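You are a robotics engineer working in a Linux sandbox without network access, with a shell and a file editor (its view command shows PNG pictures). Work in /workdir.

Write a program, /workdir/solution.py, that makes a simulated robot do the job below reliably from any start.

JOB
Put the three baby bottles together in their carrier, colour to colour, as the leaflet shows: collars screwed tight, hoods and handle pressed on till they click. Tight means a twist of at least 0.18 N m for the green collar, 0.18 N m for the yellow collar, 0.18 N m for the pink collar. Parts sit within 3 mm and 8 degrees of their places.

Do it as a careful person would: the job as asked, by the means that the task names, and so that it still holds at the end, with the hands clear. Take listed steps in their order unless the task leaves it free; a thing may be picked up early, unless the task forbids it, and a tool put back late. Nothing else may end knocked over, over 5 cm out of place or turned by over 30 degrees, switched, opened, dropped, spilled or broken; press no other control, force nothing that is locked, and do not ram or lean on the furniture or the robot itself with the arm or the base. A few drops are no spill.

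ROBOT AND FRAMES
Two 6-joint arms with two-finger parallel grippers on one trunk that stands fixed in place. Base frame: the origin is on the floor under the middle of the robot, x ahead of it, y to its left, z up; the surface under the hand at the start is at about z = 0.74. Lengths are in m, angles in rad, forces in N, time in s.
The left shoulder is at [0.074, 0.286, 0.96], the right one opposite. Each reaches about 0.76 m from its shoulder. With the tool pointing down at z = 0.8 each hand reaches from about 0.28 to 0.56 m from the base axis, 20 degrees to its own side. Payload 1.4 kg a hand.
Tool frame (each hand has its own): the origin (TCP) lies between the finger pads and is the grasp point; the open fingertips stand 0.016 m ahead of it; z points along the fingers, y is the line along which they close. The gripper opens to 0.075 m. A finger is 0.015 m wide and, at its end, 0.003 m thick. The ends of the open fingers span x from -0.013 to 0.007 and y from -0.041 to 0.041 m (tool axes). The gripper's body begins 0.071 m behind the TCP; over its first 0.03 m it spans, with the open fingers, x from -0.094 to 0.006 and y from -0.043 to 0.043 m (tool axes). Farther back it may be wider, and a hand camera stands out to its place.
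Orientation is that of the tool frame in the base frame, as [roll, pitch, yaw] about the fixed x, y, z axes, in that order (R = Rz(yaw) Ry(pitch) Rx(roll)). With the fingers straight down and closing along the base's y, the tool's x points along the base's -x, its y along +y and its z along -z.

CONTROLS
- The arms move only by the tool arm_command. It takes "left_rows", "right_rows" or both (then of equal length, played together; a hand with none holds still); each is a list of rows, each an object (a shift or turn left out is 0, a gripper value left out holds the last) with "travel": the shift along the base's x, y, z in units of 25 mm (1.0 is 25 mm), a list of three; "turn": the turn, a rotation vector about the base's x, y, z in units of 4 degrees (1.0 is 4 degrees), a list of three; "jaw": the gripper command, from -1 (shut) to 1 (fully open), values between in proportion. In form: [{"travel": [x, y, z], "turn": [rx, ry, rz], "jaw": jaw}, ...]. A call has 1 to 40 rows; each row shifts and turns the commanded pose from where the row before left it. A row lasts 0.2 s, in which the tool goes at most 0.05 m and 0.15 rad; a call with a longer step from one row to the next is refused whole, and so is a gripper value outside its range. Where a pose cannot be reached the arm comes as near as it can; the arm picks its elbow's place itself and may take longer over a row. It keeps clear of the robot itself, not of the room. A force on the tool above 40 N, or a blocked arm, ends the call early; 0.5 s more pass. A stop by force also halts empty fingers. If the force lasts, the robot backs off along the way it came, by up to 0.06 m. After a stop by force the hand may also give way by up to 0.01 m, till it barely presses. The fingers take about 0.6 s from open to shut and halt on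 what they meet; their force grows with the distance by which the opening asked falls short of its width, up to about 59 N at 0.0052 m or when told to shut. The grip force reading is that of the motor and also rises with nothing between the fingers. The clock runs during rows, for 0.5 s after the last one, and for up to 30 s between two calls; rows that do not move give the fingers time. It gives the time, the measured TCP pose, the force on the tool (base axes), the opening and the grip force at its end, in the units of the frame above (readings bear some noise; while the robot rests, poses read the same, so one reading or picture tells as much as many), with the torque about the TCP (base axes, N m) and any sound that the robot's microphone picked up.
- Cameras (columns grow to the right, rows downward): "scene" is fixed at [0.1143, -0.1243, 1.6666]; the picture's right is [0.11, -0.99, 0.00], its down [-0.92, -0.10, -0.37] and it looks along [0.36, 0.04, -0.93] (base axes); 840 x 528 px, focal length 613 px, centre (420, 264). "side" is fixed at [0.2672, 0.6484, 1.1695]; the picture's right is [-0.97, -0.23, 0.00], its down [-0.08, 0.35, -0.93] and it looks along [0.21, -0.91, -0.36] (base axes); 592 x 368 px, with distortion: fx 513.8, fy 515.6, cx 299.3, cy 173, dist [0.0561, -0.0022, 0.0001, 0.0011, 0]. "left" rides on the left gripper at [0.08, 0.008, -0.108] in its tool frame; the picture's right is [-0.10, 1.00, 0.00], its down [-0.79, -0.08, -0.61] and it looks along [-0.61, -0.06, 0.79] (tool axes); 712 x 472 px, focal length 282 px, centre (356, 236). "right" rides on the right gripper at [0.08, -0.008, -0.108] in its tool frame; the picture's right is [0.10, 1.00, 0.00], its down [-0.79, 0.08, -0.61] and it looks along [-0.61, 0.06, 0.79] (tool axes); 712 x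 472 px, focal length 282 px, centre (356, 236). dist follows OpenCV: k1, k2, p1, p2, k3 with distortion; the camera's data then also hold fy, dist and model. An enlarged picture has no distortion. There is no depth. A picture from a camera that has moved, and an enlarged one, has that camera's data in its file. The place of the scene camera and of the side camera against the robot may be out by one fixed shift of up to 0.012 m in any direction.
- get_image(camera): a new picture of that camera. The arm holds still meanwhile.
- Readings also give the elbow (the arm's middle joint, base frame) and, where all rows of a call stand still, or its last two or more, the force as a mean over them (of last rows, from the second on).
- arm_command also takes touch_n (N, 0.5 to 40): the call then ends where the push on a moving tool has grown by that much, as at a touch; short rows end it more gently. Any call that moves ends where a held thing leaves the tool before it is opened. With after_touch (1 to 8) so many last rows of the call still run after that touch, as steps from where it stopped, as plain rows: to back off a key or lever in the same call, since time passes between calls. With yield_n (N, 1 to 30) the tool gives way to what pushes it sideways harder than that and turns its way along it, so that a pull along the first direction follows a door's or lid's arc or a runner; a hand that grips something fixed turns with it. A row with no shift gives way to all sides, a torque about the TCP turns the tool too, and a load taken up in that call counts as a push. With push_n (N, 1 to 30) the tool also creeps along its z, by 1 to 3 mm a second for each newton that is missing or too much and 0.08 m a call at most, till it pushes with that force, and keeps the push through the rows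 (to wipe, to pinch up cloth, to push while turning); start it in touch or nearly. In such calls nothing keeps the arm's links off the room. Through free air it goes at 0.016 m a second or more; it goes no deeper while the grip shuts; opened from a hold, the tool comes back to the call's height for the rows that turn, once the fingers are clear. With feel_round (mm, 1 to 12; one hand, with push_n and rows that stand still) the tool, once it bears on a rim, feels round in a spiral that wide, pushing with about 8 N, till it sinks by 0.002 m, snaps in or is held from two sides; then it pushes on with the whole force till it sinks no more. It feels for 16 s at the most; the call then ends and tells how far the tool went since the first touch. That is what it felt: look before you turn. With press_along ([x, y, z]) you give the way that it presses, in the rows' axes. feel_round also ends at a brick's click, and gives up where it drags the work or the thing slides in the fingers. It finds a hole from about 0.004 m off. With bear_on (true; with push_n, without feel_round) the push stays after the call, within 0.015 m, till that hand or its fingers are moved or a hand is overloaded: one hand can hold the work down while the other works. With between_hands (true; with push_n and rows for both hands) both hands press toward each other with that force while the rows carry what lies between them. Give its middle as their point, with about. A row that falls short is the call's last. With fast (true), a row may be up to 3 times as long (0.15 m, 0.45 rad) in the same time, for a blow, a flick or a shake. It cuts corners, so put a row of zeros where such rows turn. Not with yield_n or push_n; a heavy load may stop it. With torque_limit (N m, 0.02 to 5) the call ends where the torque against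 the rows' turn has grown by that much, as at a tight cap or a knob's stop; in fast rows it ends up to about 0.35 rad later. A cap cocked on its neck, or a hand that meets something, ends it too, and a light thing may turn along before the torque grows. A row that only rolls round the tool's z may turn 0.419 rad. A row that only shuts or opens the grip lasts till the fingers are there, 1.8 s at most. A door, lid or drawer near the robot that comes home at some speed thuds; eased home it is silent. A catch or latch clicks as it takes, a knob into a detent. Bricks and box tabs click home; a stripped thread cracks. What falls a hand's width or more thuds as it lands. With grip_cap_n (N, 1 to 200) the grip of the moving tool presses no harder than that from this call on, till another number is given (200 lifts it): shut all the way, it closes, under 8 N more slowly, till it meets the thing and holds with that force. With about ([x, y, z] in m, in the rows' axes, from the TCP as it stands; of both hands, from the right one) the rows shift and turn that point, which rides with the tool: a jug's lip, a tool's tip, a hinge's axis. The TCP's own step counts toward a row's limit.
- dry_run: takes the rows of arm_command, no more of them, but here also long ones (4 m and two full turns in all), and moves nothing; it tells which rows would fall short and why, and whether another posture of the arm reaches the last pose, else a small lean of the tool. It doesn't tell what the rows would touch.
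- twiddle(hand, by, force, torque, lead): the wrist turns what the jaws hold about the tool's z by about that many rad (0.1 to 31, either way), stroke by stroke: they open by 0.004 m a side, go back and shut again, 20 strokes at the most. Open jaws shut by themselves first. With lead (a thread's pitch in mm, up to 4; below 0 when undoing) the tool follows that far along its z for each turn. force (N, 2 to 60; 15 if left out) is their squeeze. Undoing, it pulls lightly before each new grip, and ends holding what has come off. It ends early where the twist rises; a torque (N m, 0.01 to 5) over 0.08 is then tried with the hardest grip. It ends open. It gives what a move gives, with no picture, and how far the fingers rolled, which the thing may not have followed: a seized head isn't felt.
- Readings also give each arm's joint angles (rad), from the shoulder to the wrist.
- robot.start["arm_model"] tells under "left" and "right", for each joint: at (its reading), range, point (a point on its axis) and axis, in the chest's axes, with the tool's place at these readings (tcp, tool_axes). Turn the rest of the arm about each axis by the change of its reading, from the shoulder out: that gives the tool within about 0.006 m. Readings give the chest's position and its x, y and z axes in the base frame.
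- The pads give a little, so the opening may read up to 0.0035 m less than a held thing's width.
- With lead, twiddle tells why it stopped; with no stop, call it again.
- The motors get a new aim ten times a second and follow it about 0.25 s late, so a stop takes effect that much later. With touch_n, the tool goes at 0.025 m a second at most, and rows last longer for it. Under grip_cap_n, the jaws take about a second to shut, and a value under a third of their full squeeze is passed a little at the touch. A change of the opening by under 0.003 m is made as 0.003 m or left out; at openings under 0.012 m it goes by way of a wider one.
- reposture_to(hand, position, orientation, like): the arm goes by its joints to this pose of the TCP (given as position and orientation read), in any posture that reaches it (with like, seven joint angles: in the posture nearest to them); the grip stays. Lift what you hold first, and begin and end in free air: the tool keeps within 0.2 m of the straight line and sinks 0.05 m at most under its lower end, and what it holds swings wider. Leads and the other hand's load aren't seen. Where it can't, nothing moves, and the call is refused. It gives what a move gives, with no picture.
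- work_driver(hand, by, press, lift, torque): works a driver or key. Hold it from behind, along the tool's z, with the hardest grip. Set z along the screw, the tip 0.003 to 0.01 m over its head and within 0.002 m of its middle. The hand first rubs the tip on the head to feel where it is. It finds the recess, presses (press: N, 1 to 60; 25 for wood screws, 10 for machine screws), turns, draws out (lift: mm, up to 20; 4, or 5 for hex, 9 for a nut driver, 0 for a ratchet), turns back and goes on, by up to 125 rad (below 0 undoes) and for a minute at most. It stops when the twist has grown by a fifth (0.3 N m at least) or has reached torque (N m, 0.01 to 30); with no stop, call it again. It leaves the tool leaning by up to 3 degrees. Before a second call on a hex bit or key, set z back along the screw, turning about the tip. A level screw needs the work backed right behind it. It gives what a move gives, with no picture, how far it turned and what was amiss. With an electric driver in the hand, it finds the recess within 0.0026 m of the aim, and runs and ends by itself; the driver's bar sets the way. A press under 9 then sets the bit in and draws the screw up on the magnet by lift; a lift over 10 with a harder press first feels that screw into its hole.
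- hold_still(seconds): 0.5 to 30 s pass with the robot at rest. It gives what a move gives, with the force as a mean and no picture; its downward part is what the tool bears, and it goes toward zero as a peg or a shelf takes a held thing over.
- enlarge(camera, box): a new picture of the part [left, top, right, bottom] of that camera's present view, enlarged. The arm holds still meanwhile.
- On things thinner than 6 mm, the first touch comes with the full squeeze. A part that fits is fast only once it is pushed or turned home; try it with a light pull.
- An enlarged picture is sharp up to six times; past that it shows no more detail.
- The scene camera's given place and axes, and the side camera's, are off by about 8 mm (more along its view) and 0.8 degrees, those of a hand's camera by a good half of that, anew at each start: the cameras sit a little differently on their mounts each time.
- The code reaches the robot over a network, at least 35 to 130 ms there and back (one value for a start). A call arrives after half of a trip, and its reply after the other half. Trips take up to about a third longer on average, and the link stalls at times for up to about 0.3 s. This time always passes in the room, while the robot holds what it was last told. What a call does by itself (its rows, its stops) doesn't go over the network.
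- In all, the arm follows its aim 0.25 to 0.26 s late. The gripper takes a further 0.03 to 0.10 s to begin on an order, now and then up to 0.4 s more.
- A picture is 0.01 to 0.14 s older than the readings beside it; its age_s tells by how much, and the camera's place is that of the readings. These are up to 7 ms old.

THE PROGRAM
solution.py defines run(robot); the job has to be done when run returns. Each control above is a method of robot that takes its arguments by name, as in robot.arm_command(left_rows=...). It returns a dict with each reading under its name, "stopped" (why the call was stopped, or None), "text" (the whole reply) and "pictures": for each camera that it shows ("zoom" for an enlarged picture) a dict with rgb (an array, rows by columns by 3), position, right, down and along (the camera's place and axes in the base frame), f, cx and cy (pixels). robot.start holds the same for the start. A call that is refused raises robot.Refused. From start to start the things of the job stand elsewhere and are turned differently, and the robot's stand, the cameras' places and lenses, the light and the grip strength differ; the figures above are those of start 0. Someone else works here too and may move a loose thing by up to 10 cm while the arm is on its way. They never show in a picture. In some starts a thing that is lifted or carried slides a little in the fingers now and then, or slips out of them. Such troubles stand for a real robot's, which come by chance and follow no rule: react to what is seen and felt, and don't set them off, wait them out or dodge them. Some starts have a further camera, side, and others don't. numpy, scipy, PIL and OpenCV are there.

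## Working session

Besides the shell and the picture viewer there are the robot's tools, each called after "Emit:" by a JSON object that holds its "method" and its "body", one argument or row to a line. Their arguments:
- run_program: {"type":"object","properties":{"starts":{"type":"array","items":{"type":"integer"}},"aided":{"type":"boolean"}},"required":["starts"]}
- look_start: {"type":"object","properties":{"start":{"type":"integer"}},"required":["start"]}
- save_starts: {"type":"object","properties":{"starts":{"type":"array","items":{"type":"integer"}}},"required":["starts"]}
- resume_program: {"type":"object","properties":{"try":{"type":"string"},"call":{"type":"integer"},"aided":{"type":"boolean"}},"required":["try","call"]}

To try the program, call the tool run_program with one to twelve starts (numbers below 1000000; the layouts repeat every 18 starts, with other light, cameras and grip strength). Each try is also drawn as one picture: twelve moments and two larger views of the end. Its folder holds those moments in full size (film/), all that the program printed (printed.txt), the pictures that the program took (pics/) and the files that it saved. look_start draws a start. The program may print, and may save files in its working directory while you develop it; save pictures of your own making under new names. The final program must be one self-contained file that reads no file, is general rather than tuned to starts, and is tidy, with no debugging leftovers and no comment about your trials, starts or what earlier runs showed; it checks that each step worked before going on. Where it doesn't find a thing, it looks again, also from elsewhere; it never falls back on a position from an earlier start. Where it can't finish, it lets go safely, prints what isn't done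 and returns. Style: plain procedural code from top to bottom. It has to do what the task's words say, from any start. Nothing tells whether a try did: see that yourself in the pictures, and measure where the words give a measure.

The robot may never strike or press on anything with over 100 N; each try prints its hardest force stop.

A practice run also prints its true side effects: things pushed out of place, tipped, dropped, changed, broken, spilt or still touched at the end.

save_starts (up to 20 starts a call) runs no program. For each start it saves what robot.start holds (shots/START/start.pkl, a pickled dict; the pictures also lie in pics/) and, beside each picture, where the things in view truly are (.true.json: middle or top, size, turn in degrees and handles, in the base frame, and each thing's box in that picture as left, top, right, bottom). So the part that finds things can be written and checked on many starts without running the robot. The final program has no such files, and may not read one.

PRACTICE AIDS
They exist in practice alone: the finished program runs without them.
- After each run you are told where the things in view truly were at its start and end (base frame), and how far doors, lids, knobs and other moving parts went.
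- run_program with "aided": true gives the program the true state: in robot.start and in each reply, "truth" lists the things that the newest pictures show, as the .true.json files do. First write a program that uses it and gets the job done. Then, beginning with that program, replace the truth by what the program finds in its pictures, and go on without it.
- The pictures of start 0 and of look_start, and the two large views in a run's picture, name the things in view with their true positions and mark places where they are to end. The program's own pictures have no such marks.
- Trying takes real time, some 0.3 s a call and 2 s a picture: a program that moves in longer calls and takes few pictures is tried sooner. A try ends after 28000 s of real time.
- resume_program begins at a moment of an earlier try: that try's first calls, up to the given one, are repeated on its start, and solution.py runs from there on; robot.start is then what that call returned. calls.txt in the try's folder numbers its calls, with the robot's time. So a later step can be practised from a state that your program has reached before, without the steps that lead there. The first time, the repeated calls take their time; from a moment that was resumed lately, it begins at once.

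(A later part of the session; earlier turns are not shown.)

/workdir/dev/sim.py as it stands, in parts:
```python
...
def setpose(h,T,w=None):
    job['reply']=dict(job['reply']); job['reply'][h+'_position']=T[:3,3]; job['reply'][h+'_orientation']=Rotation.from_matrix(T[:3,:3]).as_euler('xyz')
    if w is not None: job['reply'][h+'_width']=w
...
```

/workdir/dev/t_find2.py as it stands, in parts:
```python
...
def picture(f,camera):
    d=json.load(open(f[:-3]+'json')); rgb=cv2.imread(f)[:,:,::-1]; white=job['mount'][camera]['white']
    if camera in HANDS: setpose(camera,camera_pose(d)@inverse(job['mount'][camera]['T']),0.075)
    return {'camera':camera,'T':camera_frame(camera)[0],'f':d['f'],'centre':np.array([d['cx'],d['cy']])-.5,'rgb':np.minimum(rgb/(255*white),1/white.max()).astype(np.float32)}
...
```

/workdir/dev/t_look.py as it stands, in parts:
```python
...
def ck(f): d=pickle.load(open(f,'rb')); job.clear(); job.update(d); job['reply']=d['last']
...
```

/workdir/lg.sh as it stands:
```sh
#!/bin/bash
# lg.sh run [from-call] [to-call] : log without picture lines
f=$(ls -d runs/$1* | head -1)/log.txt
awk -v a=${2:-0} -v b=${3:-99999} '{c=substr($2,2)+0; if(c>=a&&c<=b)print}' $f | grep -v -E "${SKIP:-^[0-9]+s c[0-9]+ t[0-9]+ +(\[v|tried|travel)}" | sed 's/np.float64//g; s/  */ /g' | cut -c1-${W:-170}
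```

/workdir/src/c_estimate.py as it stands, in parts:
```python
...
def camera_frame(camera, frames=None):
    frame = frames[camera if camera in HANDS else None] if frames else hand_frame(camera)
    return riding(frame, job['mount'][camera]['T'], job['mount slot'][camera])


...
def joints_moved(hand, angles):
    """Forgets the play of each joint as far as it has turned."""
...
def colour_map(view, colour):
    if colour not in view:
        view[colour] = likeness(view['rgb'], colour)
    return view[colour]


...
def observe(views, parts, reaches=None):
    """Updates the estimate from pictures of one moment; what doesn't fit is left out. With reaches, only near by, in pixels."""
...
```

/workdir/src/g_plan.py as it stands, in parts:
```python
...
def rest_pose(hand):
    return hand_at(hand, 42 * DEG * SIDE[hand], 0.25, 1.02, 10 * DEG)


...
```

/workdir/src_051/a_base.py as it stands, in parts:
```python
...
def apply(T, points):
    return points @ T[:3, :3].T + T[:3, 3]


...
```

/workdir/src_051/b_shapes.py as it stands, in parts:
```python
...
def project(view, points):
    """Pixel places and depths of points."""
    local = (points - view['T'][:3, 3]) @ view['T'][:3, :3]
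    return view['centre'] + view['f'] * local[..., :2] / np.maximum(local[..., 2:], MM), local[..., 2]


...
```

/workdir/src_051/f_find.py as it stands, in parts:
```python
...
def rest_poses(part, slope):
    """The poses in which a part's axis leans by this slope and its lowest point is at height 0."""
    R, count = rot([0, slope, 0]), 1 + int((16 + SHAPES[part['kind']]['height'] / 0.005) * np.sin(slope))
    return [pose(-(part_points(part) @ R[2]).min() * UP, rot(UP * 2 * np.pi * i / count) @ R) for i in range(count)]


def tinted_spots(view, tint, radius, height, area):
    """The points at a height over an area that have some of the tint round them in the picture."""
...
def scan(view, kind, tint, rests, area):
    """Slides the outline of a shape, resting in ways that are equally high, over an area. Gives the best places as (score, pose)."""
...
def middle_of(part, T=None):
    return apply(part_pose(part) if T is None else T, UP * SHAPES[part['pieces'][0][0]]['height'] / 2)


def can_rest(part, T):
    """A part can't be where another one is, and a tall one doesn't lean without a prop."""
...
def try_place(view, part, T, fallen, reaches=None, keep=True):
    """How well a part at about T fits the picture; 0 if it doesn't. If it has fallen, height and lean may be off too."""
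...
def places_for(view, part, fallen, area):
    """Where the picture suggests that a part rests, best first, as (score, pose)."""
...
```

```bash
cd /workdir; cat dev/hooks.py; cat dev/t_find2.py; ls runs/052_start69 | grep -v jpg | tr '\n' ' '; SKIP='home|creep|pre |travel' W=160 ./lg.sh 052_start69 627 770 | head -90
```

```text
from tools import *
import tools,traceback,os
KEEP=True
class Counting:
    def __init__(s,r,n=0): s.r=r; s.n=n; s.start=r.start; s.Refused=r.Refused; s.truth=None; s.spent={}
    def __getattr__(s,k):
        def f(**a):
            s.n+=1; t=time.time(); r=getattr(s.r,k)(**a); c=s.spent.setdefault(k,[0,0]); c[0]+=1; c[1]+=time.time()-t
            if r.get('truth'): s.truth=r['truth']
            return r
        return f
def fmt(a):
    if isinstance(a,np.ndarray): return np.array2string(a,precision=3 if abs(a).max()<1.3 and a.size==3 or a.size==2 and abs(a).max()<.8 else 1,suppress_small=True)
    if isinstance(a,float): return ('%.4f' if abs(a)<.08 else '%.2f')%a
    if isinstance(a,dict): return ' '.join(f'{k}={fmt(v)}' for k,v in a.items())
    return str(a)
def install(robot,n=0,pictures=True):
    R=Counting(robot,n); log=open('log.txt','w'); T0=time.time()
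    def hook(*a,view=None,quiet=False,truth=None,checkpoint=None,keep=False):
        if keep:
            if KEEP and (len(keep)>1 or any(p['holder'] for p in job['parts'])): tools.keep(keep,'%03d'%(job.get('n',0)+1))
            return
        s=' '.join(fmt(x) for x in a)
        if view is not None:
            if pictures or not quiet: draw(view,f'c{R.n} '+s[:60])
            s+=f" [v{job.get('n')} {view['camera']} "+' '.join(f"{p['kind'][:2]}{f:.2f}/{n}" for p in job['parts'] for c,f,n in p.get('per',[]) if c==view['camera'] and n and (view['f']>400 and view['camera']!='scene' or f<.5))+']'
        if truth is not None and R.truth:
            tp=[t for t in truth_parts(R.truth) if t[0]==truth['kind'] and t[1]==truth['colour']]
            if tp:
                t=min(tp,key=lambda t:np.linalg.norm(t[2][:3,3]-part_pose(truth)[:3,3]))[3]; s+=f" TRUE {t['centre'][:2]} z{t['foot_top_z'][0]} y{t['yaw']} t{t['tilt']}"
        if checkpoint:
            d={k:v for k,v in job.items() if k not in('robot','dev','reply')}; d['last']={k:v for k,v in job['reply'].items() if k not in('pictures','truth')}
            pickle.dump(d,open(f'c{R.n}.pkl','wb')); s+=f' <{checkpoint} c{R.n}>'
        print(f"{time.time()-T0:.0f}s c{R.n} t{job['reply']['t']:.0f}",s,file=log,flush=True)
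        if a and isinstance(a[0],str) and a[0].split()[0].isupper() and a[0]!='REPLY': print(f'c{R.n}',s[:200])
    job['dev']=hook
    return R,log,T0
def restore(R,path):
    d=pickle.load(open(path,'rb')); job.update(d); job.update(robot=R,reply=d['last'])
def guarded(f,robot,path=None,pictures=True):
    R,log,T0=install(robot,int(os.path.basename(path)[1:-4]) if path else 0,pictures)
    if path: restore(R,path)
    try: f(R)
    except Exception: s=traceback.format_exc(); print(s[-500:]); print(s,file=log)
    print('real %.0fs'%(time.time()-T0),'calls',R.n,'cpu %.0f'%time.process_time(),'rss',__import__('resource').getrusage(0).ru_maxrss//1000); log.close()
"""true and false finds of the handle in the survey's pictures"""
from sim import *
import re,os,f_find
def picture(f,camera):
    d=json.load(open(f[:-3]+'json')); rgb=cv2.imread(f)[:,:,::-1]; white=job['mount'][camera]['white']
    if camera in HANDS: setpose(camera,camera_pose(d)@inverse(job['mount'][camera]['T']),0.075)
    return {'camera':camera,'T':camera_frame(camera)[0],'f':d['f'],'centre':np.array([d['cx'],d['cy']])-.5,'rgb':np.minimum(rgb/(255*white),1/white.max()).astype(np.float32)}
def load_first(run):
    c=min(int(os.path.basename(f)[1:-4]) for f in glob.glob(run+'/c*.pkl')); d=pickle.load(open(f'{run}/c{c}.pkl','rb')); job.clear(); job.update(d); job['reply']=d['last']
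    for h in HANDS: setpose(h,rest_pose(h),.075)
    return c
if __name__=='__main__':
  fallen=sys.argv[1]=='f'
  for run in sys.argv[2:]:
    run='/workdir/runs/'+run; c=load_first(run); pics=sorted((int(os.path.basename(f).split('_')[0]),f) for f in glob.glob(run+'/pics/*.png')); pics=[f for n,f in pics if 3<n<c]
    out=run[-7:]; t0=time.time()
    for f in [None]+[f for f in pics if 'zoom' not in f][:4:(3 if fallen else 1)]:
        load_first(run); h=the('handle'); true=part_pose(h); job['parts'].remove(h)
        if f is None:
            t=[picture(g,'scene') for g in pics if 'zoom' in g and np.linalg.norm(np.array(json.load(open(g[:-3]+'json'))['position'])[2]-1.66)<.2][:4]
            v=dict(t[0],rgb=np.vstack([np.hstack([t[0]['rgb'],t[1]['rgb']]),np.hstack([t[2]['rgb'],t[3]['rgb']])]))
        else:
            cam=f.split('_')[-1][:-4]; v=picture(f,cam); joints_moved(cam,np.ones(6))
        observe([v],job['parts']); v['T']=camera_frame(v['camera'])[0]; T_,F_=[0],[(0,0,0,0)]
        places=(p for p in places_for(v,h,fallen,TABLE_AREA) if p[0]>.5 and can_rest(h,p[1]))
        for score,T in itertools.islice(places,16):
            x,P=job['x'].copy(),job['P'].copy()
            ok=try_place(v,h,T,fallen,(12,8,5,3) if fallen else (5,3))
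            if ok:
                E=part_pose(h); job['parts'].remove(h)
                if np.linalg.norm((E-true)[:3,3])<.02 and E[2,2]>.9: T_.append(ok)
                else: F_.append((ok,score,round(E[2,2],2),E[:2,3].round(2)))
            job.update(x=x,P=P)
        b=max(F_,key=lambda a:a[0]); out+=f" | {v['camera'][0]} T{max(T_):.2f}"+(f" F{b[0]:.2f} s{b[1]:.2f} z{b[2]} {b[3]} n{len(F_)-1}" if b[0] else '')
    print(out,'%.0fs'%(time.time()-t0),flush=True)
c130.pkl c144.pkl c164.pkl c178.pkl c225.pkl c231.pkl c248.pkl c258.pkl c272.pkl c287.pkl c301.pkl c324.pkl c338.pkl c357.pkl c374.pkl c38.pkl c399.pkl c414.pkl c460.pkl c51.pkl c510.pkl c542.pkl c557.pkl c611.pkl c62.pkl c79.pkl calls.txt film film.png k_010.pkl k_011.pkl k_013.pkl k_015.pkl k_017.pkl k_021.pkl k_022.pkl k_024.pkl k_026.pkl k_028.pkl k_030.pkl k_032.pkl k_034.pkl k_036.pkl k_040.pkl k_041.pkl k_043.pkl k_045.pkl k_047.pkl k_051.pkl k_052.pkl k_054.pkl k_056.pkl k_058.pkl k_060.pkl k_062.pkl k_064.pkl k_070.pkl k_071.pkl k_073.pkl k_075.pkl k_079.pkl k_080.pkl k_082.pkl k_084.pkl k_088.pkl k_089.pkl k_091.pkl k_093.pkl k_095.pkl k_097.pkl k_101.pkl k_102.pkl k_104.pkl k_106.pkl k_108.pkl k_110.pkl k_114.pkl k_115.pkl k_117.pkl k_119.pkl k_121.pkl k_123.pkl k_127.pkl k_128.pkl k_130.pkl k_132.pkl k_134.pkl k_136.pkl k_147.pkl k_148.pkl k_149.pkl k_151.pkl k_152.pkl k_153.pkl k_154.pkl k_155.pkl k_156.pkl k_157.pkl k_158.pkl k_160.pkl k_162.pkl k_164.pkl k_166.pkl k_168.pkl k_172.pkl k_173.pkl k_175.pkl k_177.pkl k_183.pkl k_185.pkl k_196.pkl log.txt pics printed.txt solution.py 1580s c627 t1034 FORGET green bottle [ 0.542 -0.05 0.815]
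1600s c632 t1038 tried green bottle 0.93 [ 0.519 -0.033 0.761] 0.26 True
1600s c632 t1038 searched scene [] [v197 scene ]
1610s c634 t1057 [v198 right ho0.00/4 bo0.27/215]
1617s c635 t1057 closely green bottle False [ 0.51 -0.029 0.756] [-0.908 0.306 0.286] [v199 right bo0.89/143 ho0.00/4 ho0.96/101 ho1.00/81 co0.92/131 ca0.84/167
1635s c641 t1068 searched left ['green bottle'] [v200 left bo0.91/169 bo0.91/168 ho1.00/23 ho0.95/109 ho0.97/92 co0.90/145 ca0.72/324]
1653s c647 t1084 searched right ['green bottle'] [v201 right bo0.84/186 bo0.96/213 ho0.84/122 ha0.97/291 ho0.95/110 co0.95/145 ca0.77/309]
1674s c653 t1098 tried green bottle 0.74 [ 0.644 -0.257 0.819] -0.50 True
1674s c653 t1098 searched left [] [v202 left bo0.90/165 bo0.96/165 ho0.95/41 ho1.00/102 ha0.98/83 ho1.00/86 co0.96/144 ca0.70/294 bo0.74/82]
1685s c656 t1117 [v203 right bo0.12/113]
1688s c657 t1117 closely green bottle False [ 0.647 -0.252 0.817] [ 0.673 -0.556 -0.487] [v204 right bo0.87/47 bo0.82/345 ho0.95/40 ca0.91/126] TRUE [0.454, -0.
1701s c662 t1123 searched right ['green bottle'] [v205 right bo0.89/249 bo0.90/270 ho0.92/146 ho0.84/147 co0.95/151 ca0.79/457]
1719s c668 t1136 searched left ['green bottle'] [v206 left ca0.64/260]
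1739s c674 t1149 searched right ['green bottle'] [v207 right bo0.87/214 bo0.96/226 ho0.97/68 ho0.80/145 ha0.99/277 ho0.91/118 co1.00/18 ca0.80/414]
1758s c680 t1166 searched left ['green bottle'] [v208 left bo0.88/68 bo0.92/146 ho0.96/125 ha0.96/129 ho1.00/99 co0.70/137 ca0.72/301]
1782s c686 t1181 searched right ['green bottle'] [v209 right bo0.90/233 bo0.96/287 ho0.97/93 ho1.00/69 ho1.00/145 co0.96/97 ca0.79/439]
1802s c692 t1201 searched left ['green bottle'] [v210 left bo0.77/13 bo0.94/51 ho1.00/100 ha0.94/125 ho1.00/79 co0.99/134 ca0.63/259]
1823s c698 t1218 searched right ['green bottle'] [v211 right bo0.91/173 bo1.00/18 ho0.86/143 ho0.89/76 co0.98/142 ca0.77/423]
1845s c703 t1232 tried green bottle 0.75 [ 0.502 -0.026 0.745] 0.97 True
1845s c703 t1232 searched scene [] [v212 scene ]
1856s c705 t1250 [v213 right bo0.11/209]
1861s c706 t1250 closely green bottle False [ 0.499 -0.027 0.744] [-0.142 0.166 0.976] [v214 right bo0.84/105 bo0.92/221 ho1.00/5 ho1.00/44 ho1.00/100 co1.00/10
1876s c712 t1260 searched left ['green bottle'] [v215 left bo0.91/166 bo0.92/168 ho1.00/23 ho0.96/110 ho0.98/92 co0.88/144 ca0.70/325]
1896s c718 t1274 searched right ['green bottle'] [v216 right bo0.86/187 bo0.97/207 ho0.84/122 ha0.97/285 ho0.96/109 co0.97/147 ca0.76/322]
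1917s c724 t1290 searched left ['green bottle'] [v217 left bo0.90/167 bo0.97/165 ho0.98/43 ho1.00/102 ha0.97/86 ho1.00/86 co0.93/144 ca0.71/292]
1934s c730 t1308 searched right ['green bottle'] [v218 right bo0.88/238 bo0.93/311 ho0.92/143 ho0.85/141 co0.99/149 ca0.78/444]
1953s c736 t1321 searched left ['green bottle'] [v219 left bo0.93/15 ca0.67/271]
1975s c742 t1335 searched right ['green bottle'] [v220 right bo0.90/214 bo0.96/224 ho0.97/68 ho0.80/145 ha0.99/269 ho0.88/118 ca0.78/413]
1994s c748 t1354 searched left ['green bottle'] [v221 left bo0.90/84 bo0.94/178 ho0.95/125 ha0.99/122 ho0.99/99 co0.75/120 ca0.72/329]
2019s c754 t1370 searched right ['green bottle'] [v222 right bo0.90/228 bo0.96/289 ho0.97/91 ho1.00/67 ho0.99/137 co0.97/92 ca0.78/435]
2043s c760 t1391 searched left ['green bottle'] [v223 left bo0.93/14 bo0.90/42 ho1.00/100 ha0.96/121 ho1.00/79 co0.98/135 ca0.60/254]
2063s c766 t1409 searched right ['green bottle'] [v224 right bo0.88/201 bo0.87/23 ho0.86/133 ho0.85/71 co0.96/144 ca0.78/426]
2063s c766 t1409 TROUBLE Traceback (most recent call last):
```

```bash
cd /workdir/dev; ls ../runs/052_start69/pics | awk -F_ '$1>=627 && $1<=642' | tr '\n' ' '; cat > t_f69.py <<'E'
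from t_find2 import *
from t_look import ck
from tools import draw
run='/workdir/runs/052_start69'
ck(run+'/c611.pkl'); job.pop('dev',None)
for h in HANDS: setpose(h,rest_pose(h),.075)
b=the('bottle','green'); job['parts'].remove(b); b['loose']=True
print([(k,c,f) for k,c,f in b['pieces']])
v=picture(run+'/pics/634_right.png','right'); joints_moved('right',np.ones(6)); observe([v],job['parts'])
v=picture(run+'/pics/635_zoom.png','right'); v['T']=camera_frame('right')[0]
area=np.array([.459,-.012])+np.array([[-.05],[.05]])
pl=places_for(v,b,True,area)
for s,T in pl[:25]:
    ok=can_rest(b,T); x,P=job['x'].copy(),job['P'].copy()
    f=try_place(v,b,T,True,(12,8,5,3),keep=False)
    print('%.2f'%s,middle_of(b,T).round(3),T[:3,2].round(2),ok,'%.2f'%f,b['per'])
E
python3 t_f69.py
```

```text
631_zoom.json 631_zoom.png 632_zoom.json 632_zoom.png 635_zoom.json 635_zoom.png 636_zoom.json 636_zoom.png 640_right.json 640_right.png 642_zoom.json 642_zoom.png [('bottle', 'pale green', array([0., 0., 0.])), ('vent', 'blue', array([-0. ,  0. ,  0.1])), ('teat', 'amber', array([-0.  ,  0.  ,  0.11])), ('collar', 'green', array([0.  , 0.  , 0.11]))]Traceback (most recent call last):
  File "/workdir/dev/t_f69.py", line 9, in <module>
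    v=picture(run+'/pics/634_right.png','right'); joints_moved('right',np.ones(6)); observe([v],job['parts'])
  File "/workdir/dev/t_find2.py", line 5, in picture
    d=json.load(open(f[:-3]+'json')); rgb=cv2.imread(f)[:,:,::-1]; white=job['mount'][camera]['white']
                ~~~~^^^^^^^^^^^^^^^
FileNotFoundError: [Errno 2] No such file or directory: '/workdir/runs/052_start69/pics/634_right.json'
```

```bash
cd /workdir/runs/052_start69; ls pics | wc -l; ls pics/*.png | sed 's/pics.//' | sort -n | tr '\n' ' ' | cut -c1-2500; sed -n 622,645p calls.txt; tail -3 printed.txt
```

```text
988
000_left.png 000_right.png 000_scene.png 000_side.png 001_scene.png 002_left.png 003_right.png 007_zoom.png 008_zoom.png 009_zoom.png 010_zoom.png 013_zoom.png 014_left.png 016_zoom.png 017_left.png 021_zoom.png 022_right.png 025_zoom.png 026_right.png 028_zoom.png 029_zoom.png 030_zoom.png 031_zoom.png 034_zoom.png 035_zoom.png 036_zoom.png 037_zoom.png 041_zoom.png 042_zoom.png 043_zoom.png 044_zoom.png 047_right.png 049_zoom.png 055_zoom.png 059_zoom.png 060_zoom.png 064_zoom.png 065_zoom.png 068_zoom.png 069_zoom.png 071_zoom.png 072_zoom.png 078_left.png 081_zoom.png 091_zoom.png 095_zoom.png 096_zoom.png 104_zoom.png 105_zoom.png 116_zoom.png 117_zoom.png 127_zoom.png 128_zoom.png 135_zoom.png 136_zoom.png 147_zoom.png 148_zoom.png 150_zoom.png 151_zoom.png 153_zoom.png 154_zoom.png 160_right.png 162_zoom.png 168_zoom.png 171_zoom.png 172_zoom.png 186_zoom.png 187_zoom.png 189_zoom.png 190_zoom.png 192_zoom.png 193_zoom.png 198_right.png 200_zoom.png 205_zoom.png 209_zoom.png 210_zoom.png 216_zoom.png 217_zoom.png 228_zoom.png 229_zoom.png 240_zoom.png 241_zoom.png 251_zoom.png 252_zoom.png 254_zoom.png 255_zoom.png 257_zoom.png 259_zoom.png 263_left.png 265_zoom.png 270_right.png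 272_zoom.png 281_zoom.png 284_zoom.png 285_zoom.png 291_zoom.png 292_zoom.png 294_zoom.png 295_zoom.png 299_right.png 301_zoom.png 307_zoom.png 310_zoom.png 311_zoom.png 322_zoom.png 323_zoom.png 325_zoom.png 326_zoom.png 330_right.png 332_zoom.png 338_zoom.png 341_zoom.png 342_zoom.png 343_zoom.png 344_zoom.png 356_zoom.png 357_zoom.png 361_zoom.png 362_zoom.png 364_zoom.png 365_zoom.png 369_right.png 371_zoom.png 377_zoom.png 380_zoom.png 381_zoom.png 382_zoom.png 383_zoom.png 389_zoom.png 390_zoom.png 395_zoom.png 396_zoom.png 398_zoom.png 399_zoom.png 404_right.png 406_zoom.png 415_zoom.png 418_zoom.png 419_zoom.png 420_zoom.png 421_zoom.png 430_zoom.png 431_zoom.png 440_zoom.png 441_zoom.png 443_zoom.png 444_zoom.png 448_right.png 450_zoom.png 457_zoom.png 460_zoom.png 461_zoom.png 462_zoom.png 463_zoom.png 471_zoom.png 472_zoom.png 474_zoom.png 475_zoom.png 478_zoom.png 479_zoom.png 483_right.png 485_zoom.png 491_zoom.png 493_zoom.png 501_zoom.png 503_zoom.png 508_zoom.png 511_right.png 513_zoom.png 517_zoom.png 519_zoom.png 522_zoom.png 523_zoom.png 525_zoom.png 527_zoom.png 533_zoom.png 535_zoom.png 543_zoom.png 545_zoom.png 557_zoom.png 560_zoom.png 561_zoom.png 569_zoom.png 570_zoom.png 580_zoom.png 581_zoom.png 586_zoom.png 587_zoom.png 589_zoom.png 590_zoom.png 
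622 1023.0 s enlarge
623 1026.2 s arm_command
624 1028.3 s arm_command
625 1029.8 s arm_command
626 1032.2 s arm_command
627 1034.2 s arm_command
628 1038.0 s arm_command
629 1038.2 s enlarge
630 1038.3 s enlarge
631 1038.4 s enlarge
632 1038.6 s enlarge
633 1057.0 s arm_command
634 1057.1 s get_image
635 1057.8 s enlarge
636 1066.2 s arm_command
637 1068.5 s arm_command
638 1068.7 s enlarge
639 1068.8 s enlarge
640 1069.0 s enlarge
641 1069.1 s enlarge
642 1081.9 s arm_command
643 1084.3 s arm_command
644 1084.4 s enlarge
645 1084.6 s enlarge
Stopped: not found: green bottle
Not done: green bottle, yellow collar, green hood, yellow hood, pink hood, white handle, tightening the green collar, tightening the yellow collar
real 3218s calls 1037 cpu 931 rss 248
```

```bash
cd /workdir/dev; sed -i 's/634_right/640_right/; s/635_zoom/642_zoom/' t_f69.py; python3 t_f69.py
```

```text
[('bottle', 'pale green', array([0., 0., 0.])), ('vent', 'blue', array([-0. ,  0. ,  0.1])), ('teat', 'amber', array([-0.  ,  0.  ,  0.11])), ('collar', 'green', array([0.  , 0.  , 0.11]))]
```

```bash
cd /workdir/dev; cat >> t_f69.py <<'E'
print(job['mistaken'], v['rgb'].shape)
cv2.imwrite('../view/a.png',np.hstack([v['rgb'][:,:,::-1]*255,np.dstack([colour_map(v,'pale green')*255]*3)]))
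for sl in (75,90,105):
    r=rest_poses(b,sl*DEG); print(sl,len(r),r[0][:3,3],len(tinted_spots(v,'pale green',.024,TABLE+apply(r[0],UP*.056)[2],area)),[round(s,2) for s,T in scan(v,'bottle','pale green',r,area)][:5])
print(project(v,np.array([.454,-.022,.764])))
E
python3 t_f69.py
```

```text
[('bottle', 'pale green', array([0., 0., 0.])), ('vent', 'blue', array([-0. ,  0. ,  0.1])), ('teat', 'amber', array([-0.  ,  0.  ,  0.11])), ('collar', 'green', array([0.  , 0.  , 0.11]))]
[] (472, 712, 3)
75 38 [0.   0.   0.02] 26 []
90 39 [0.   0.   0.02] 14 []
105 38 [0.   0.   0.05] 27 []
(array([677.09, -29.47]), array(0.17))[ WARN:0@1.276] global loadsave.cpp:1063 imwrite_ Unsupported depth image for selected encoder is fallbacked to CV_8U.
```

View /workdir/view/a.png

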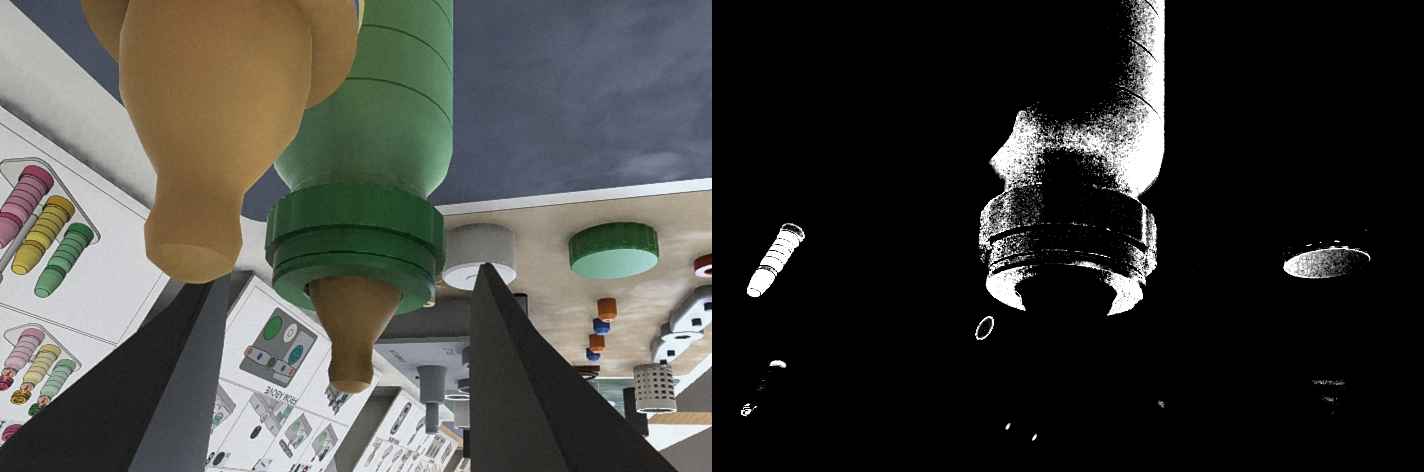

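```bash
cd /workdir/runs/052_start69; ls pics/*.png | sed 's/pics.//' | sort -n | awk -F_ '$1>=640 && $1<=680' | tr '\n' ' '
```

```text
640_right.png 642_zoom.png 648_zoom.png 650_zoom.png 656_zoom.png 658_zoom.png 665_zoom.png 668_right.png 670_zoom.png 677_zoom.png 
```

```bash
cd /workdir/runs/052_start69; ls pics/*.png | sed 's/pics.//' | sort -n | awk -F_ '$1>=677 && $1<=720' | tr '\n' ' '
```

```text
677_zoom.png 684_zoom.png 685_zoom.png 686_zoom.png 687_zoom.png 690_right.png 691_zoom.png 694_zoom.png 695_zoom.png 696_zoom.png 697_zoom.png 700_zoom.png 701_zoom.png 702_zoom.png 703_zoom.png 706_zoom.png 707_zoom.png 708_zoom.png 709_zoom.png 713_right.png 714_zoom.png 716_zoom.png 717_zoom.png 718_zoom.png 719_zoom.png 
```

```bash
cd /workdir/dev; sed -i 's/640_right/690_right/; s/642_zoom/691_zoom/' t_f69.py; python3 t_f69.py
```

```text
[('bottle', 'pale green', array([0., 0., 0.])), ('vent', 'blue', array([-0. ,  0. ,  0.1])), ('teat', 'amber', array([-0.  ,  0.  ,  0.11])), ('collar', 'green', array([0.  , 0.  , 0.11]))]
0.68 [ 0.48 -0.02  0.76] [ 0.95 -0.32  0.  ] True 0.00 [('right', np.float64(0.69), 251)]
0.66 [ 0.46 -0.02  0.78] [ 0.95 -0.16 -0.26] True 0.00 [('right', np.float64(0.69), 243)]
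0.60 [ 0.41 -0.01  0.82] [ 0.5   0.   -0.87] False 0.00 [('right', np.float64(0.36), 317)]
0.56 [ 0.46 -0.02  0.78] [-0.95  0.16  0.26] True 0.00 [('right', np.float64(0.48), 422)]
0.56 [ 0.47 -0.02  0.78] [ 0.85 -0.46  0.26] True 0.00 [('right', np.float64(0.27), 324)]
0.55 [ 0.46 -0.02  0.79] [ 0.85 -0.16 -0.5 ] True 0.00 [('right', np.float64(0.4), 277)]
0.52 [ 0.49 -0.02  0.76] [ 0.95 -0.32  0.  ] True 0.00 [('right', np.float64(0.49), 257)]
0.52 [ 0.42 -0.02  0.8 ] [-0.48 -0.15  0.87] False 0.00 [('right', np.float64(0.24), 511)]
0.50 [ 0.41 -0.03  0.82] [ 0.29  0.4  -0.87] False 0.00 [('right', np.float64(0.41), 313)]
0.50 [ 0.46 -0.03  0.79] [ 0.87  0.   -0.5 ] True 0.00 [('right', np.float64(0.43), 264)]
0.50 [ 0.47 -0.02  0.78] [ 0.91 -0.31  0.26] True 0.00 [('right', np.float64(0.36), 307)]
0.49 [ 0.45 -0.02  0.79] [-0.87  0.    0.5 ] False 0.00 [('right', np.float64(0.32), 417)]
0.49 [ 0.47 -0.02  0.76] [-0.97  0.24  0.  ] True 0.00 [('right', np.float64(0.41), 399)]
0.48 [ 0.41 -0.03  0.82] [ 0.4   0.29 -0.87] False 0.00 [('right', np.float64(0.41), 307)]
0.47 [ 0.47 -0.02  0.78] [-0.91  0.31 -0.26] True 0.00 [('right', np.float64(0.26), 383)]
0.47 [ 0.47 -0.02  0.78] [-0.85  0.46 -0.26] True 0.00 [('right', np.float64(0.38), 389)]
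0.47 [ 0.41 -0.02  0.82] [ 0.48  0.15 -0.87] False 0.00 [('right', np.float64(0.12), 317)]
0.46 [ 0.48 -0.02  0.76] [ 0.99 -0.16  0.  ] True 0.00 [('right', np.float64(0.67), 230)]
0.44 [ 0.42 -0.02  0.8 ] [-0.4  -0.29  0.87] False 0.00 [('right', np.float64(0.3), 490)]
0.44 [ 0.47 -0.02  0.79] [ 0.74 -0.46  0.5 ] False 0.00 [('right', np.float64(0.36), 285)]
0.44 [ 0.47 -0.02  0.78] [ 0.97  0.   -0.26] True 0.00 [('right', np.float64(0.5), 266)]
0.44 [ 0.5  -0.03  0.76] [ 0.89 -0.46  0.  ] True 0.00 [('right', np.float64(0.28), 240)]
0.44 [ 0.49 -0.02  0.76] [-0.92  0.39  0.  ] True 0.00 [('right', np.float64(0.35), 368)]
0.43 [ 0.43 -0.02  0.79] [-0.71  0.    0.71] False 0.00 [('right', np.float64(0.41), 473)]
0.43 [ 0.42 -0.02  0.81] [ 0.69  0.16 -0.71] False 0.00 [('right', np.float64(0.57), 282)]
[] (472, 712, 3)
75 38 [0.   0.   0.02] 1305 [np.float32(0.57), np.float32(0.56), np.float32(0.5), np.float32(0.39), np.float32(0.39)]
90 39 [0.   0.   0.02] 1324 [np.float32(0.68), np.float32(0.52), np.float32(0.49), np.float32(0.46), np.float32(0.44)]
105 38 [0.   0.   0.05] 1302 [np.float32(0.66), np.float32(0.47), np.float32(0.47), np.float32(0.44), np.float32(0.42)]
(array([336.99, 212.58]), array(0.27))[ WARN:0@7.843] global loadsave.cpp:1063 imwrite_ Unsupported depth image for selected encoder is fallbacked to CV_8U.
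```

View /workdir/view/a.png

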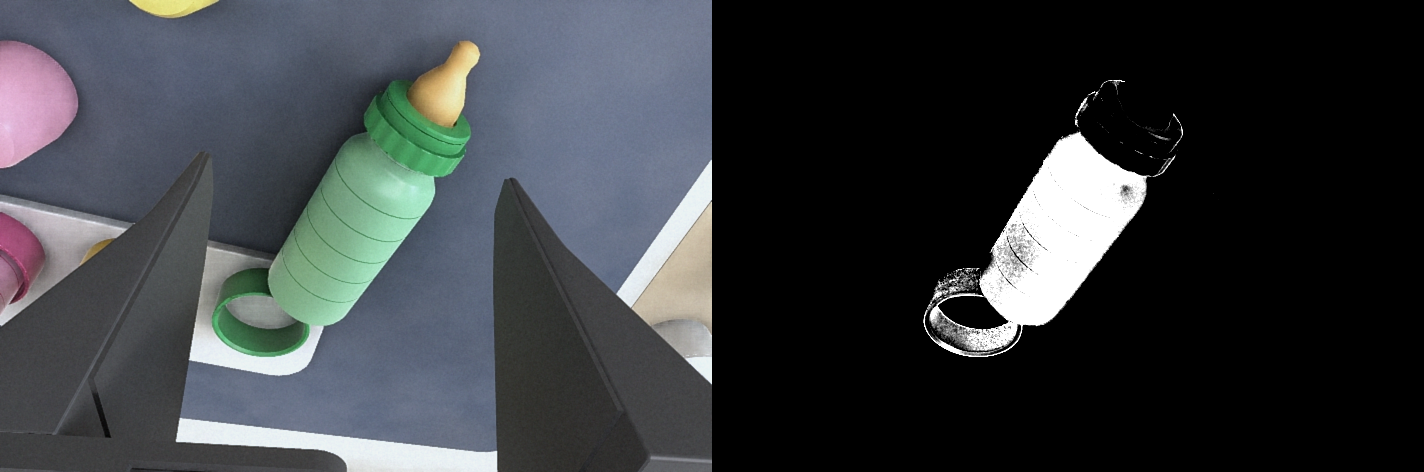

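```bash
cd /workdir/runs; for f in $(grep -l "left the tool" 0[345]*/log.txt); do n=$(grep -n "left the tool" $f | cut -d: -f1); for i in $n; do echo "$f: $(head -$i $f | grep -E '== next|SHIFT|twisted' | tail -1 | cut -c1-70) || $(head -$i $f | grep -E ' held |travel' | tail -2 | cut -c1-60 | tr '\n' '|') $(sed -n ${i}p $f | cut -c1-50)"; done; done | sed 's/np.float64//g; s/  */ /g'; ls -d 04[5-9]* 05* | wc -l
```

```text
040_start44/log.txt: 662s c439 t628 <twisted c439> || 675s c449 t640 travel right [ 0.406 -0.119 1.189] (21, np.f|680s c450 t643 REPLY stopped in row 4 (right hand): the held| 680s c450 t643 REPLY stopped in row 4 (right hand)
049_start55/log.txt: 851s c359 t544 == next amber teat [ 0.358 -0.097] left 1.6 <teat c359> || 873s c371 t568 travel right [ 0.447 -0.141 0.928] (1, np.fl|926s c393 t605 REPLY stopped in row 3 (left hand): the held | 926s c393 t605 REPLY stopped in row 3 (left hand):
052_start69/log.txt: 1545s c611 t1004 <twisted c611> || 1566s c622 t1023 travel right [ 0.35 -0.12 1.103] (18, np|1574s c623 t1026 REPLY stopped in row 6 (right hand): the he| 1574s c623 t1026 REPLY stopped in row 6 (right han
42
```

```bash
cd /workdir; SKIP='tried|home|pre |\[v' W=170 ./lg.sh 052_start63 53 150 | grep -v creep | head -50; echo; SKIP='tried|home|creep|pre ' W=170 ./lg.sh 052_start66 850 960 | cut -d' ' -f2- | head -120
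```

```text
146s c53 t75 SHIFT blue vent [0.693 0.012 0.74 ] [0. 0. 1.] cost=15.07 hand=left tilt=0.84 turn=-0.17 0.0060 <shift c53>
147s c53 t75 travel right [ 0.246 -0.467 1.02 ] (1, (0.2930744157122441)) 15
150s c54 t83 travel left [0.687 0.016 0.798] (11, (0.9530792382134132)) 20
166s c64 t100 at blue vent left tilt 48 turn -10 miss [ 0.9 -0.4 7.4] 0.79
166s c64 t100 BALK blue vent left 0.79 None
174s c65 t102 == next yellow bottle [ 0.35 -0.13] left 1.1 <bottle c65>
175s c65 t102 travel left [ 0.35 -0.124 0.894] (36, (0.8168853983757444)) 14
200s c73 t121 at yellow bottle left tilt 39 turn -30 miss [0.3 0.8 1.9] 0.90
205s c76 t125 held [42.9 -0.2 62. ] [ 0.3 -1.2] 0.0461 0.95
206s c76 t125 travel left [ 0.555 -0.036 0.86 ] (17, (0.34534369328564174)) 12
211s c77 t129 travel right [ 0.407 -0.202 0.919] (1, (0.3631054348599832)) 12
218s c80 t132 <over c80>
235s c93 t144 off [ 3.2 -1.1 4.1] 0.7 True 0.96 0.91
256s c104 t160 off [1. 0.8 4. ] 0.2 True 0.98 0.91
297s c114 t178 off [ 1.6 -0.8 7.1] 0.3 True 0.98 0.90
316s c123 t192 off [ 0.1 -0.5 3.2] 0.1 True 0.97 0.91
324s c126 t195 lowered 1.7 [0.4, 0.3, 1.7]
330s c129 t198 sits yellow bottle 0.6 0.0 0.1 0.97 TRUE [0.558, -0.042] z0.747 y-52.0 t0
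352s c130 t201 SHIFT blue vent [0.694 0.014 0.74 ] [0.01 0.001 1. ] cost=19.58 hand=left tilt=0.84 turn=-0.17 0.0060 <shift c130>
352s c130 t201 travel right [ 0.246 -0.467 1.02 ] (1, (0.388413280639107)) 12
376s c131 t216 travel left [0.688 0.018 0.798] (24, (0.47640285750226086)) 9
381s c132 t219 BALK blue vent left 0.95 None
394s c132 t219 SHIFT blue vent [0.694 0.014 0.74 ] [0.01 0.001 1. ] cost=24.58 hand=left tilt=0.84 turn=-0.17 0.0060 <shift c132>
395s c132 t219 travel left [0.688 0.018 0.798] (3, (0.12752390580192152)) 3
420s c138 t237 at blue vent left tilt 48 turn -10 miss [-0.3 0.4 2.3] 0.90
426s c141 t241 held [ 5.5 -0.2 18.2] [1.7 0.1] 0.0324 0.99
427s c141 t241 set down 9.12 [ 0.38 -0.14 0.74]
427s c141 t241 travel left [ 0.381 -0.131 0.787] (72, (1.594251102113676)) 19
440s c146 t253 FORGET blue vent [ 0.381 -0.139 0.742]
440s c146 t253 travel left [0.246 0.467 1.02 ] (14, (0.8604645312661756)) 24

c850 t1326 [v290 left ho0.85/216 bo0.83/344 bo0.91/143 bo0.86/168]
c850 t1326 [v291 right ho0.02/166 bo0.77/155 bo0.39/179]
c850 t1326 refit green hood 0.49 [v292 left ho0.30/220 bo0.83/344 bo0.91/143 bo0.86/168]
c850 t1326 refit green hood 0.49 [v293 right ho0.15/173 bo0.77/155 bo0.39/179]
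c852 t1326 [v294 left ho0.87/216 bo0.80/342 bo0.91/138 bo0.87/170]
c852 t1326 [v295 right ho0.04/167 bo0.61/153 bo0.46/178]
c852 t1326 refit green hood 0.50 [v296 left ho0.44/225 bo0.80/342 bo0.91/138 bo0.87/170]
c852 t1326 refit green hood 0.50 [v297 right ho0.12/171 bo0.61/153 bo0.46/178]
c859 t1342 [v298 left ho0.84/216 bo0.88/403 bo0.95/166 bo0.82/226 ca0.91/23]
c859 t1342 [v299 right ho0.02/168 bo0.81/226 bo0.43/239]
c859 t1342 refit green hood 0.65 [v300 left ho0.83/219 bo0.88/403 bo0.95/166 bo0.82/226 ca0.91/23]
c859 t1342 refit green hood 0.65 [v301 right ho0.40/170 bo0.81/226 bo0.43/239]
c859 t1342 refit green bottle 0.62 [v302 left ho0.83/219 bo0.88/403 bo0.95/166 bo0.86/225 ca0.91/23]
c859 t1342 refit green bottle 0.62 [v303 right ho0.40/170 bo0.81/226 bo0.47/236]
c859 t1342 refit green bottle 0.62 [v304 left ho0.83/219 bo0.88/403 bo0.95/166 bo0.85/224 ca0.91/23]
c859 t1342 refit green bottle 0.62 [v305 right ho0.40/170 bo0.81/226 bo0.44/234]
c859 t1342 refit green bottle 0.62 [v306 left ho0.83/219 bo0.88/403 bo0.95/166 bo0.86/225 ca0.91/23]
c859 t1342 refit green bottle 0.62 [v307 right ho0.40/170 bo0.81/226 bo0.44/234]
c859 t1342 off [ 1. -0.2 2.2] 0.1 True 0.65 0.62
c870 t1354 [v308 left ho0.85/216 bo0.83/326 bo0.91/191 bo0.76/225 ca0.92/25]
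c870 t1354 [v309 right ho0.02/167 bo0.75/232 bo0.46/237]
c870 t1354 refit green hood 0.49 [v310 left ho0.85/216 bo0.83/326 bo0.91/191 bo0.76/225 ca0.92/25]
c870 t1354 refit green hood 0.49 [v311 right ho0.00/166 bo0.75/232 bo0.46/237]
c870 t1354 refit green bottle 0.60 [v312 left ho0.85/216 bo0.83/326 bo0.91/191 bo0.76/227 ca0.92/25]
c870 t1354 refit green bottle 0.60 [v313 right ho0.00/166 bo0.75/232 bo0.46/239]
c870 t1354 refit green bottle 0.60 [v314 left ho0.85/216 bo0.83/326 bo0.91/191 bo0.78/226 ca0.92/25]
c870 t1354 refit green bottle 0.60 [v315 right ho0.00/166 bo0.75/232 bo0.46/237]
c870 t1354 refit green bottle 0.60 [v316 left ho0.85/216 bo0.83/326 bo0.91/191 bo0.79/227 ca0.92/25]
c870 t1354 refit green bottle 0.60 [v317 right ho0.00/166 bo0.75/232 bo0.48/237]
c870 t1354 off [-0.556 0.893 0.462] 0.6 False 0.49 0.60
c872 t1354 [v318 left ho0.85/216 bo0.81/310 bo0.96/157 bo0.86/168]
c872 t1354 [v319 right ho0.00/167 bo0.68/158 bo0.40/178]
c872 t1354 refit green hood 0.48 [v320 left ho0.47/215 bo0.81/310 bo0.96/157 bo0.86/168]
c872 t1354 refit green hood 0.48 [v321 right ho0.06/172 bo0.68/158 bo0.40/178]
c874 t1354 [v322 left ho0.86/217 bo0.82/309 bo0.93/157 bo0.85/168]
c874 t1354 [v323 right ho0.00/166 bo0.64/156 bo0.38/177]
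c874 t1354 refit green hood 0.49 [v324 left ho0.46/215 bo0.82/309 bo0.93/157 bo0.85/168]
c874 t1354 refit green hood 0.49 [v325 right ho0.15/172 bo0.64/156 bo0.38/177]
c876 t1354 [v326 left ho0.83/216 bo0.83/309 bo0.93/157 bo0.85/168]
c876 t1354 [v327 right ho0.00/166 bo0.61/155 bo0.37/177]
c876 t1354 refit green hood 0.47 [v328 left ho0.36/214 bo0.83/309 bo0.93/157 bo0.85/168]
c876 t1354 refit green hood 0.47 [v329 right ho0.20/172 bo0.61/155 bo0.37/177]
c877 t1369 travel right [ 0.246 -0.467 1.02 ] (3, (0.6376352515010353)) 16
c878 t1373 set down 8.39 [ 0.42 -0.04 0.74]
c878 t1373 travel left [ 0.416 -0.036 0.787] (61, (0.7554641969639642)) 13
c880 t1379 [v330 left ho0.85/216 ho0.83/41 bo0.96/84 ca0.98/116]
c883 t1386 FORGET green hood [ 0.428 -0.043 0.747]
c883 t1386 travel left [0.246 0.467 1.02 ] (9, (0.7353652282818512)) 17
c885 t1390 [v331 scene ]
c885 t1390 travel left [0.398 0.147 0.921] (1, (0.40343983061423283)) 10
c887 t1395 [v332 left ]
c889 t1395 [v333 left bo0.90/125 bo0.84/244 ca0.99/506]
c889 t1395 [v334 right ho0.92/53]
c889 t1395 sits green bottle 0.3 -0.5 0.2 0.84 TRUE [0.51, 0.17] z0.747 y127.0 t0
c889 t1395 travel left [0.246 0.467 1.02 ] (1, (0.4255777196796017)) 10
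c894 t1399 searched scene [] [v335 scene ]
c894 t1399 travel right [ 0.349 -0.06 0.862] (2, (0.5640801729095655)) 13
c896 t1404 [v336 right ]
c897 t1404 closely green hood True [ 0.433 -0.047 0.742] [-0.066 -0.008 0.998] [v337 right ho0.89/9 bo0.88/32 bo0.79/39 ha0.88/284 ca0.91/97 ho0.97/236] TRUE [0.426
c897 t1404 == next green hood [ 0.434 -0.047] left 1.3 <hood c897>
c897 t1404 travel right [ 0.246 -0.467 1.02 ] (2, (0.5869091895748028)) 13
c898 t1408 travel left [ 0.429 -0.043 0.825] (4, (0.7472810229035309)) 17
c900 t1413 [v338 left ]
c902 t1415 [v339 left ho0.78/59 bo0.94/34 ca1.00/130 ho0.89/255]
c904 t1420 at green hood left tilt 36 turn 0 miss [-1.195 -1.18 0.146] 0.89
c907 t1423 [v340 left ho0.95/19 bo0.98/65 ca0.99/126 ho0.82/205]
c907 t1423 held [ 3.9 -0.3 21.2] [-0.098 0.728] 0.0426 0.82
c907 t1423 travel left [0.512 0.171 0.935] (61, (0.5868979689089113)) 12
c908 t1427 travel right [0.402 0.03 0.93 ] (3, (0.6251453844375234)) 16
c911 t1431 [v341 left ]
c911 t1431 [v342 right bo0.87/154 bo0.79/261 ho0.18/115]
c911 t1431 refit green hood 0.53 [v343 left ]
c911 t1431 refit green hood 0.53 [v344 right bo0.87/154 bo0.79/261 ho0.47/116]
c911 t1431 <over c911>
c923 t1449 [v345 left bo0.84/334 bo0.93/203 bo0.86/225 ca0.83/119 ho0.50/215]
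c923 t1449 [v346 right bo0.67/215 bo0.59/240 ho0.31/170]
c923 t1449 refit green hood 0.41 [v347 left bo0.84/334 bo0.93/203 bo0.86/225 ca0.83/119 ho0.57/223]
c923 t1449 refit green hood 0.41 [v348 right bo0.67/215 bo0.59/240 ho0.52/158]
c923 t1449 off [-0. 0.8 1.4] 0.2 False 0.41 0.72
c925 t1449 [v349 left bo0.87/290 bo0.87/157 bo0.86/166 ho0.62/216]
c925 t1449 [v350 right bo0.55/152 bo0.54/180 ho0.28/169]
c925 t1449 refit green hood 0.61 [v351 left bo0.87/290 bo0.87/157 bo0.86/166 ho0.60/223]
c925 t1449 refit green hood 0.61 [v352 right bo0.55/152 bo0.54/180 ho0.54/156]
c936 t1472 [v353 left bo0.84/367 bo0.90/176 bo0.85/223 ca0.86/28 ho0.61/230]
c936 t1472 [v354 right bo0.65/211 bo0.47/241 ho0.00/171]
c936 t1472 refit green hood 0.35 [v355 left bo0.84/367 bo0.90/176 bo0.85/223 ca0.86/28 ho0.60/222]
c936 t1472 refit green hood 0.35 [v356 right bo0.65/211 bo0.47/241 ho0.32/170]
c936 t1472 refit green bottle 0.65 [v357 left bo0.84/367 bo0.90/176 bo0.86/223 ca0.86/28 ho0.60/222]
c936 t1472 refit green bottle 0.65 [v358 right bo0.65/211 bo0.47/239 ho0.32/170]
c936 t1472 refit green bottle 0.65 [v359 left bo0.84/367 bo0.90/176 bo0.86/223 ca0.86/28 ho0.60/222]
c936 t1472 refit green bottle 0.65 [v360 right bo0.65/211 bo0.49/239 ho0.32/170]
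c936 t1472 refit green bottle 0.65 [v361 left bo0.84/367 bo0.90/176 bo0.87/223 ca0.86/28 ho0.60/222]
c936 t1472 refit green bottle 0.65 [v362 right bo0.65/211 bo0.45/239 ho0.32/170]
c936 t1472 off [ 0.3 -0.5 3.1] 0.3 False 0.35 0.65
c938 t1472 [v363 left bo0.81/316 bo0.93/152 bo0.82/153 ho0.61/222]
c938 t1472 [v364 right bo0.46/140 bo0.56/177 ho0.02/171]
c938 t1472 refit green hood 0.36 [v365 left bo0.81/316 bo0.93/152 bo0.82/153 ho0.60/224]
c938 t1472 refit green hood 0.36 [v366 right bo0.46/140 bo0.56/177 ho0.36/171]
c940 t1472 [v367 left bo0.78/316 bo0.88/151 bo0.80/155 ho0.61/222]
c940 t1472 [v368 right bo0.45/141 bo0.44/177 ho0.01/170]
c940 t1472 refit green hood 0.35 [v369 left bo0.78/316 bo0.88/151 bo0.80/155 ho0.60/222]
c940 t1472 refit green hood 0.35 [v370 right bo0.45/141 bo0.44/177 ho0.00/168]
c942 t1472 [v371 left bo0.78/314 bo0.77/155 bo0.45/164 ho0.60/222]
c942 t1472 [v372 right bo0.43/143 bo0.45/177 ho0.06/170]
c942 t1472 refit green hood 0.37 [v373 left bo0.78/314 bo0.77/155 bo0.45/164 ho0.59/223]
c942 t1472 refit green hood 0.37 [v374 right bo0.43/143 bo0.45/177 ho0.06/170]
c943 t1489 travel right [ 0.246 -0.467 1.02 ] (3, (0.6392275086733936)) 16
c944 t1493 set down 7.79 [ 0.42 -0.04 0.74]
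c944 t1493 travel left [ 0.414 -0.035 0.789] (61, (0.6648614433848217)) 13
c946 t1499 [v375 left ho0.63/27 bo0.99/81 ca1.00/120 ho0.72/219]
c949 t1506 FORGET green hood [ 0.423 -0.041 0.743]
c949 t1506 travel left [0.246 0.467 1.02 ] (9, (0.7183906239832278)) 17
c951 t1510 [v376 scene ]
c951 t1510 travel left [0.398 0.147 0.921] (1, (0.41735026334096936)) 10
c953 t1515 [v377 left ]
c955 t1515 [v378 left bo0.79/127 bo0.87/253 ca0.98/508]
c955 t1515 [v379 right ho0.98/52]
c955 t1515 sits green bottle 0.3 -0.7 0.1 0.87 TRUE [0.51, 0.17] z0.747 y127.0 t0
c955 t1515 travel left [0.246 0.467 1.02 ] (1, (0.4257609852781461)) 10
c960 t1519 searched scene [] [v380 scene ]
```

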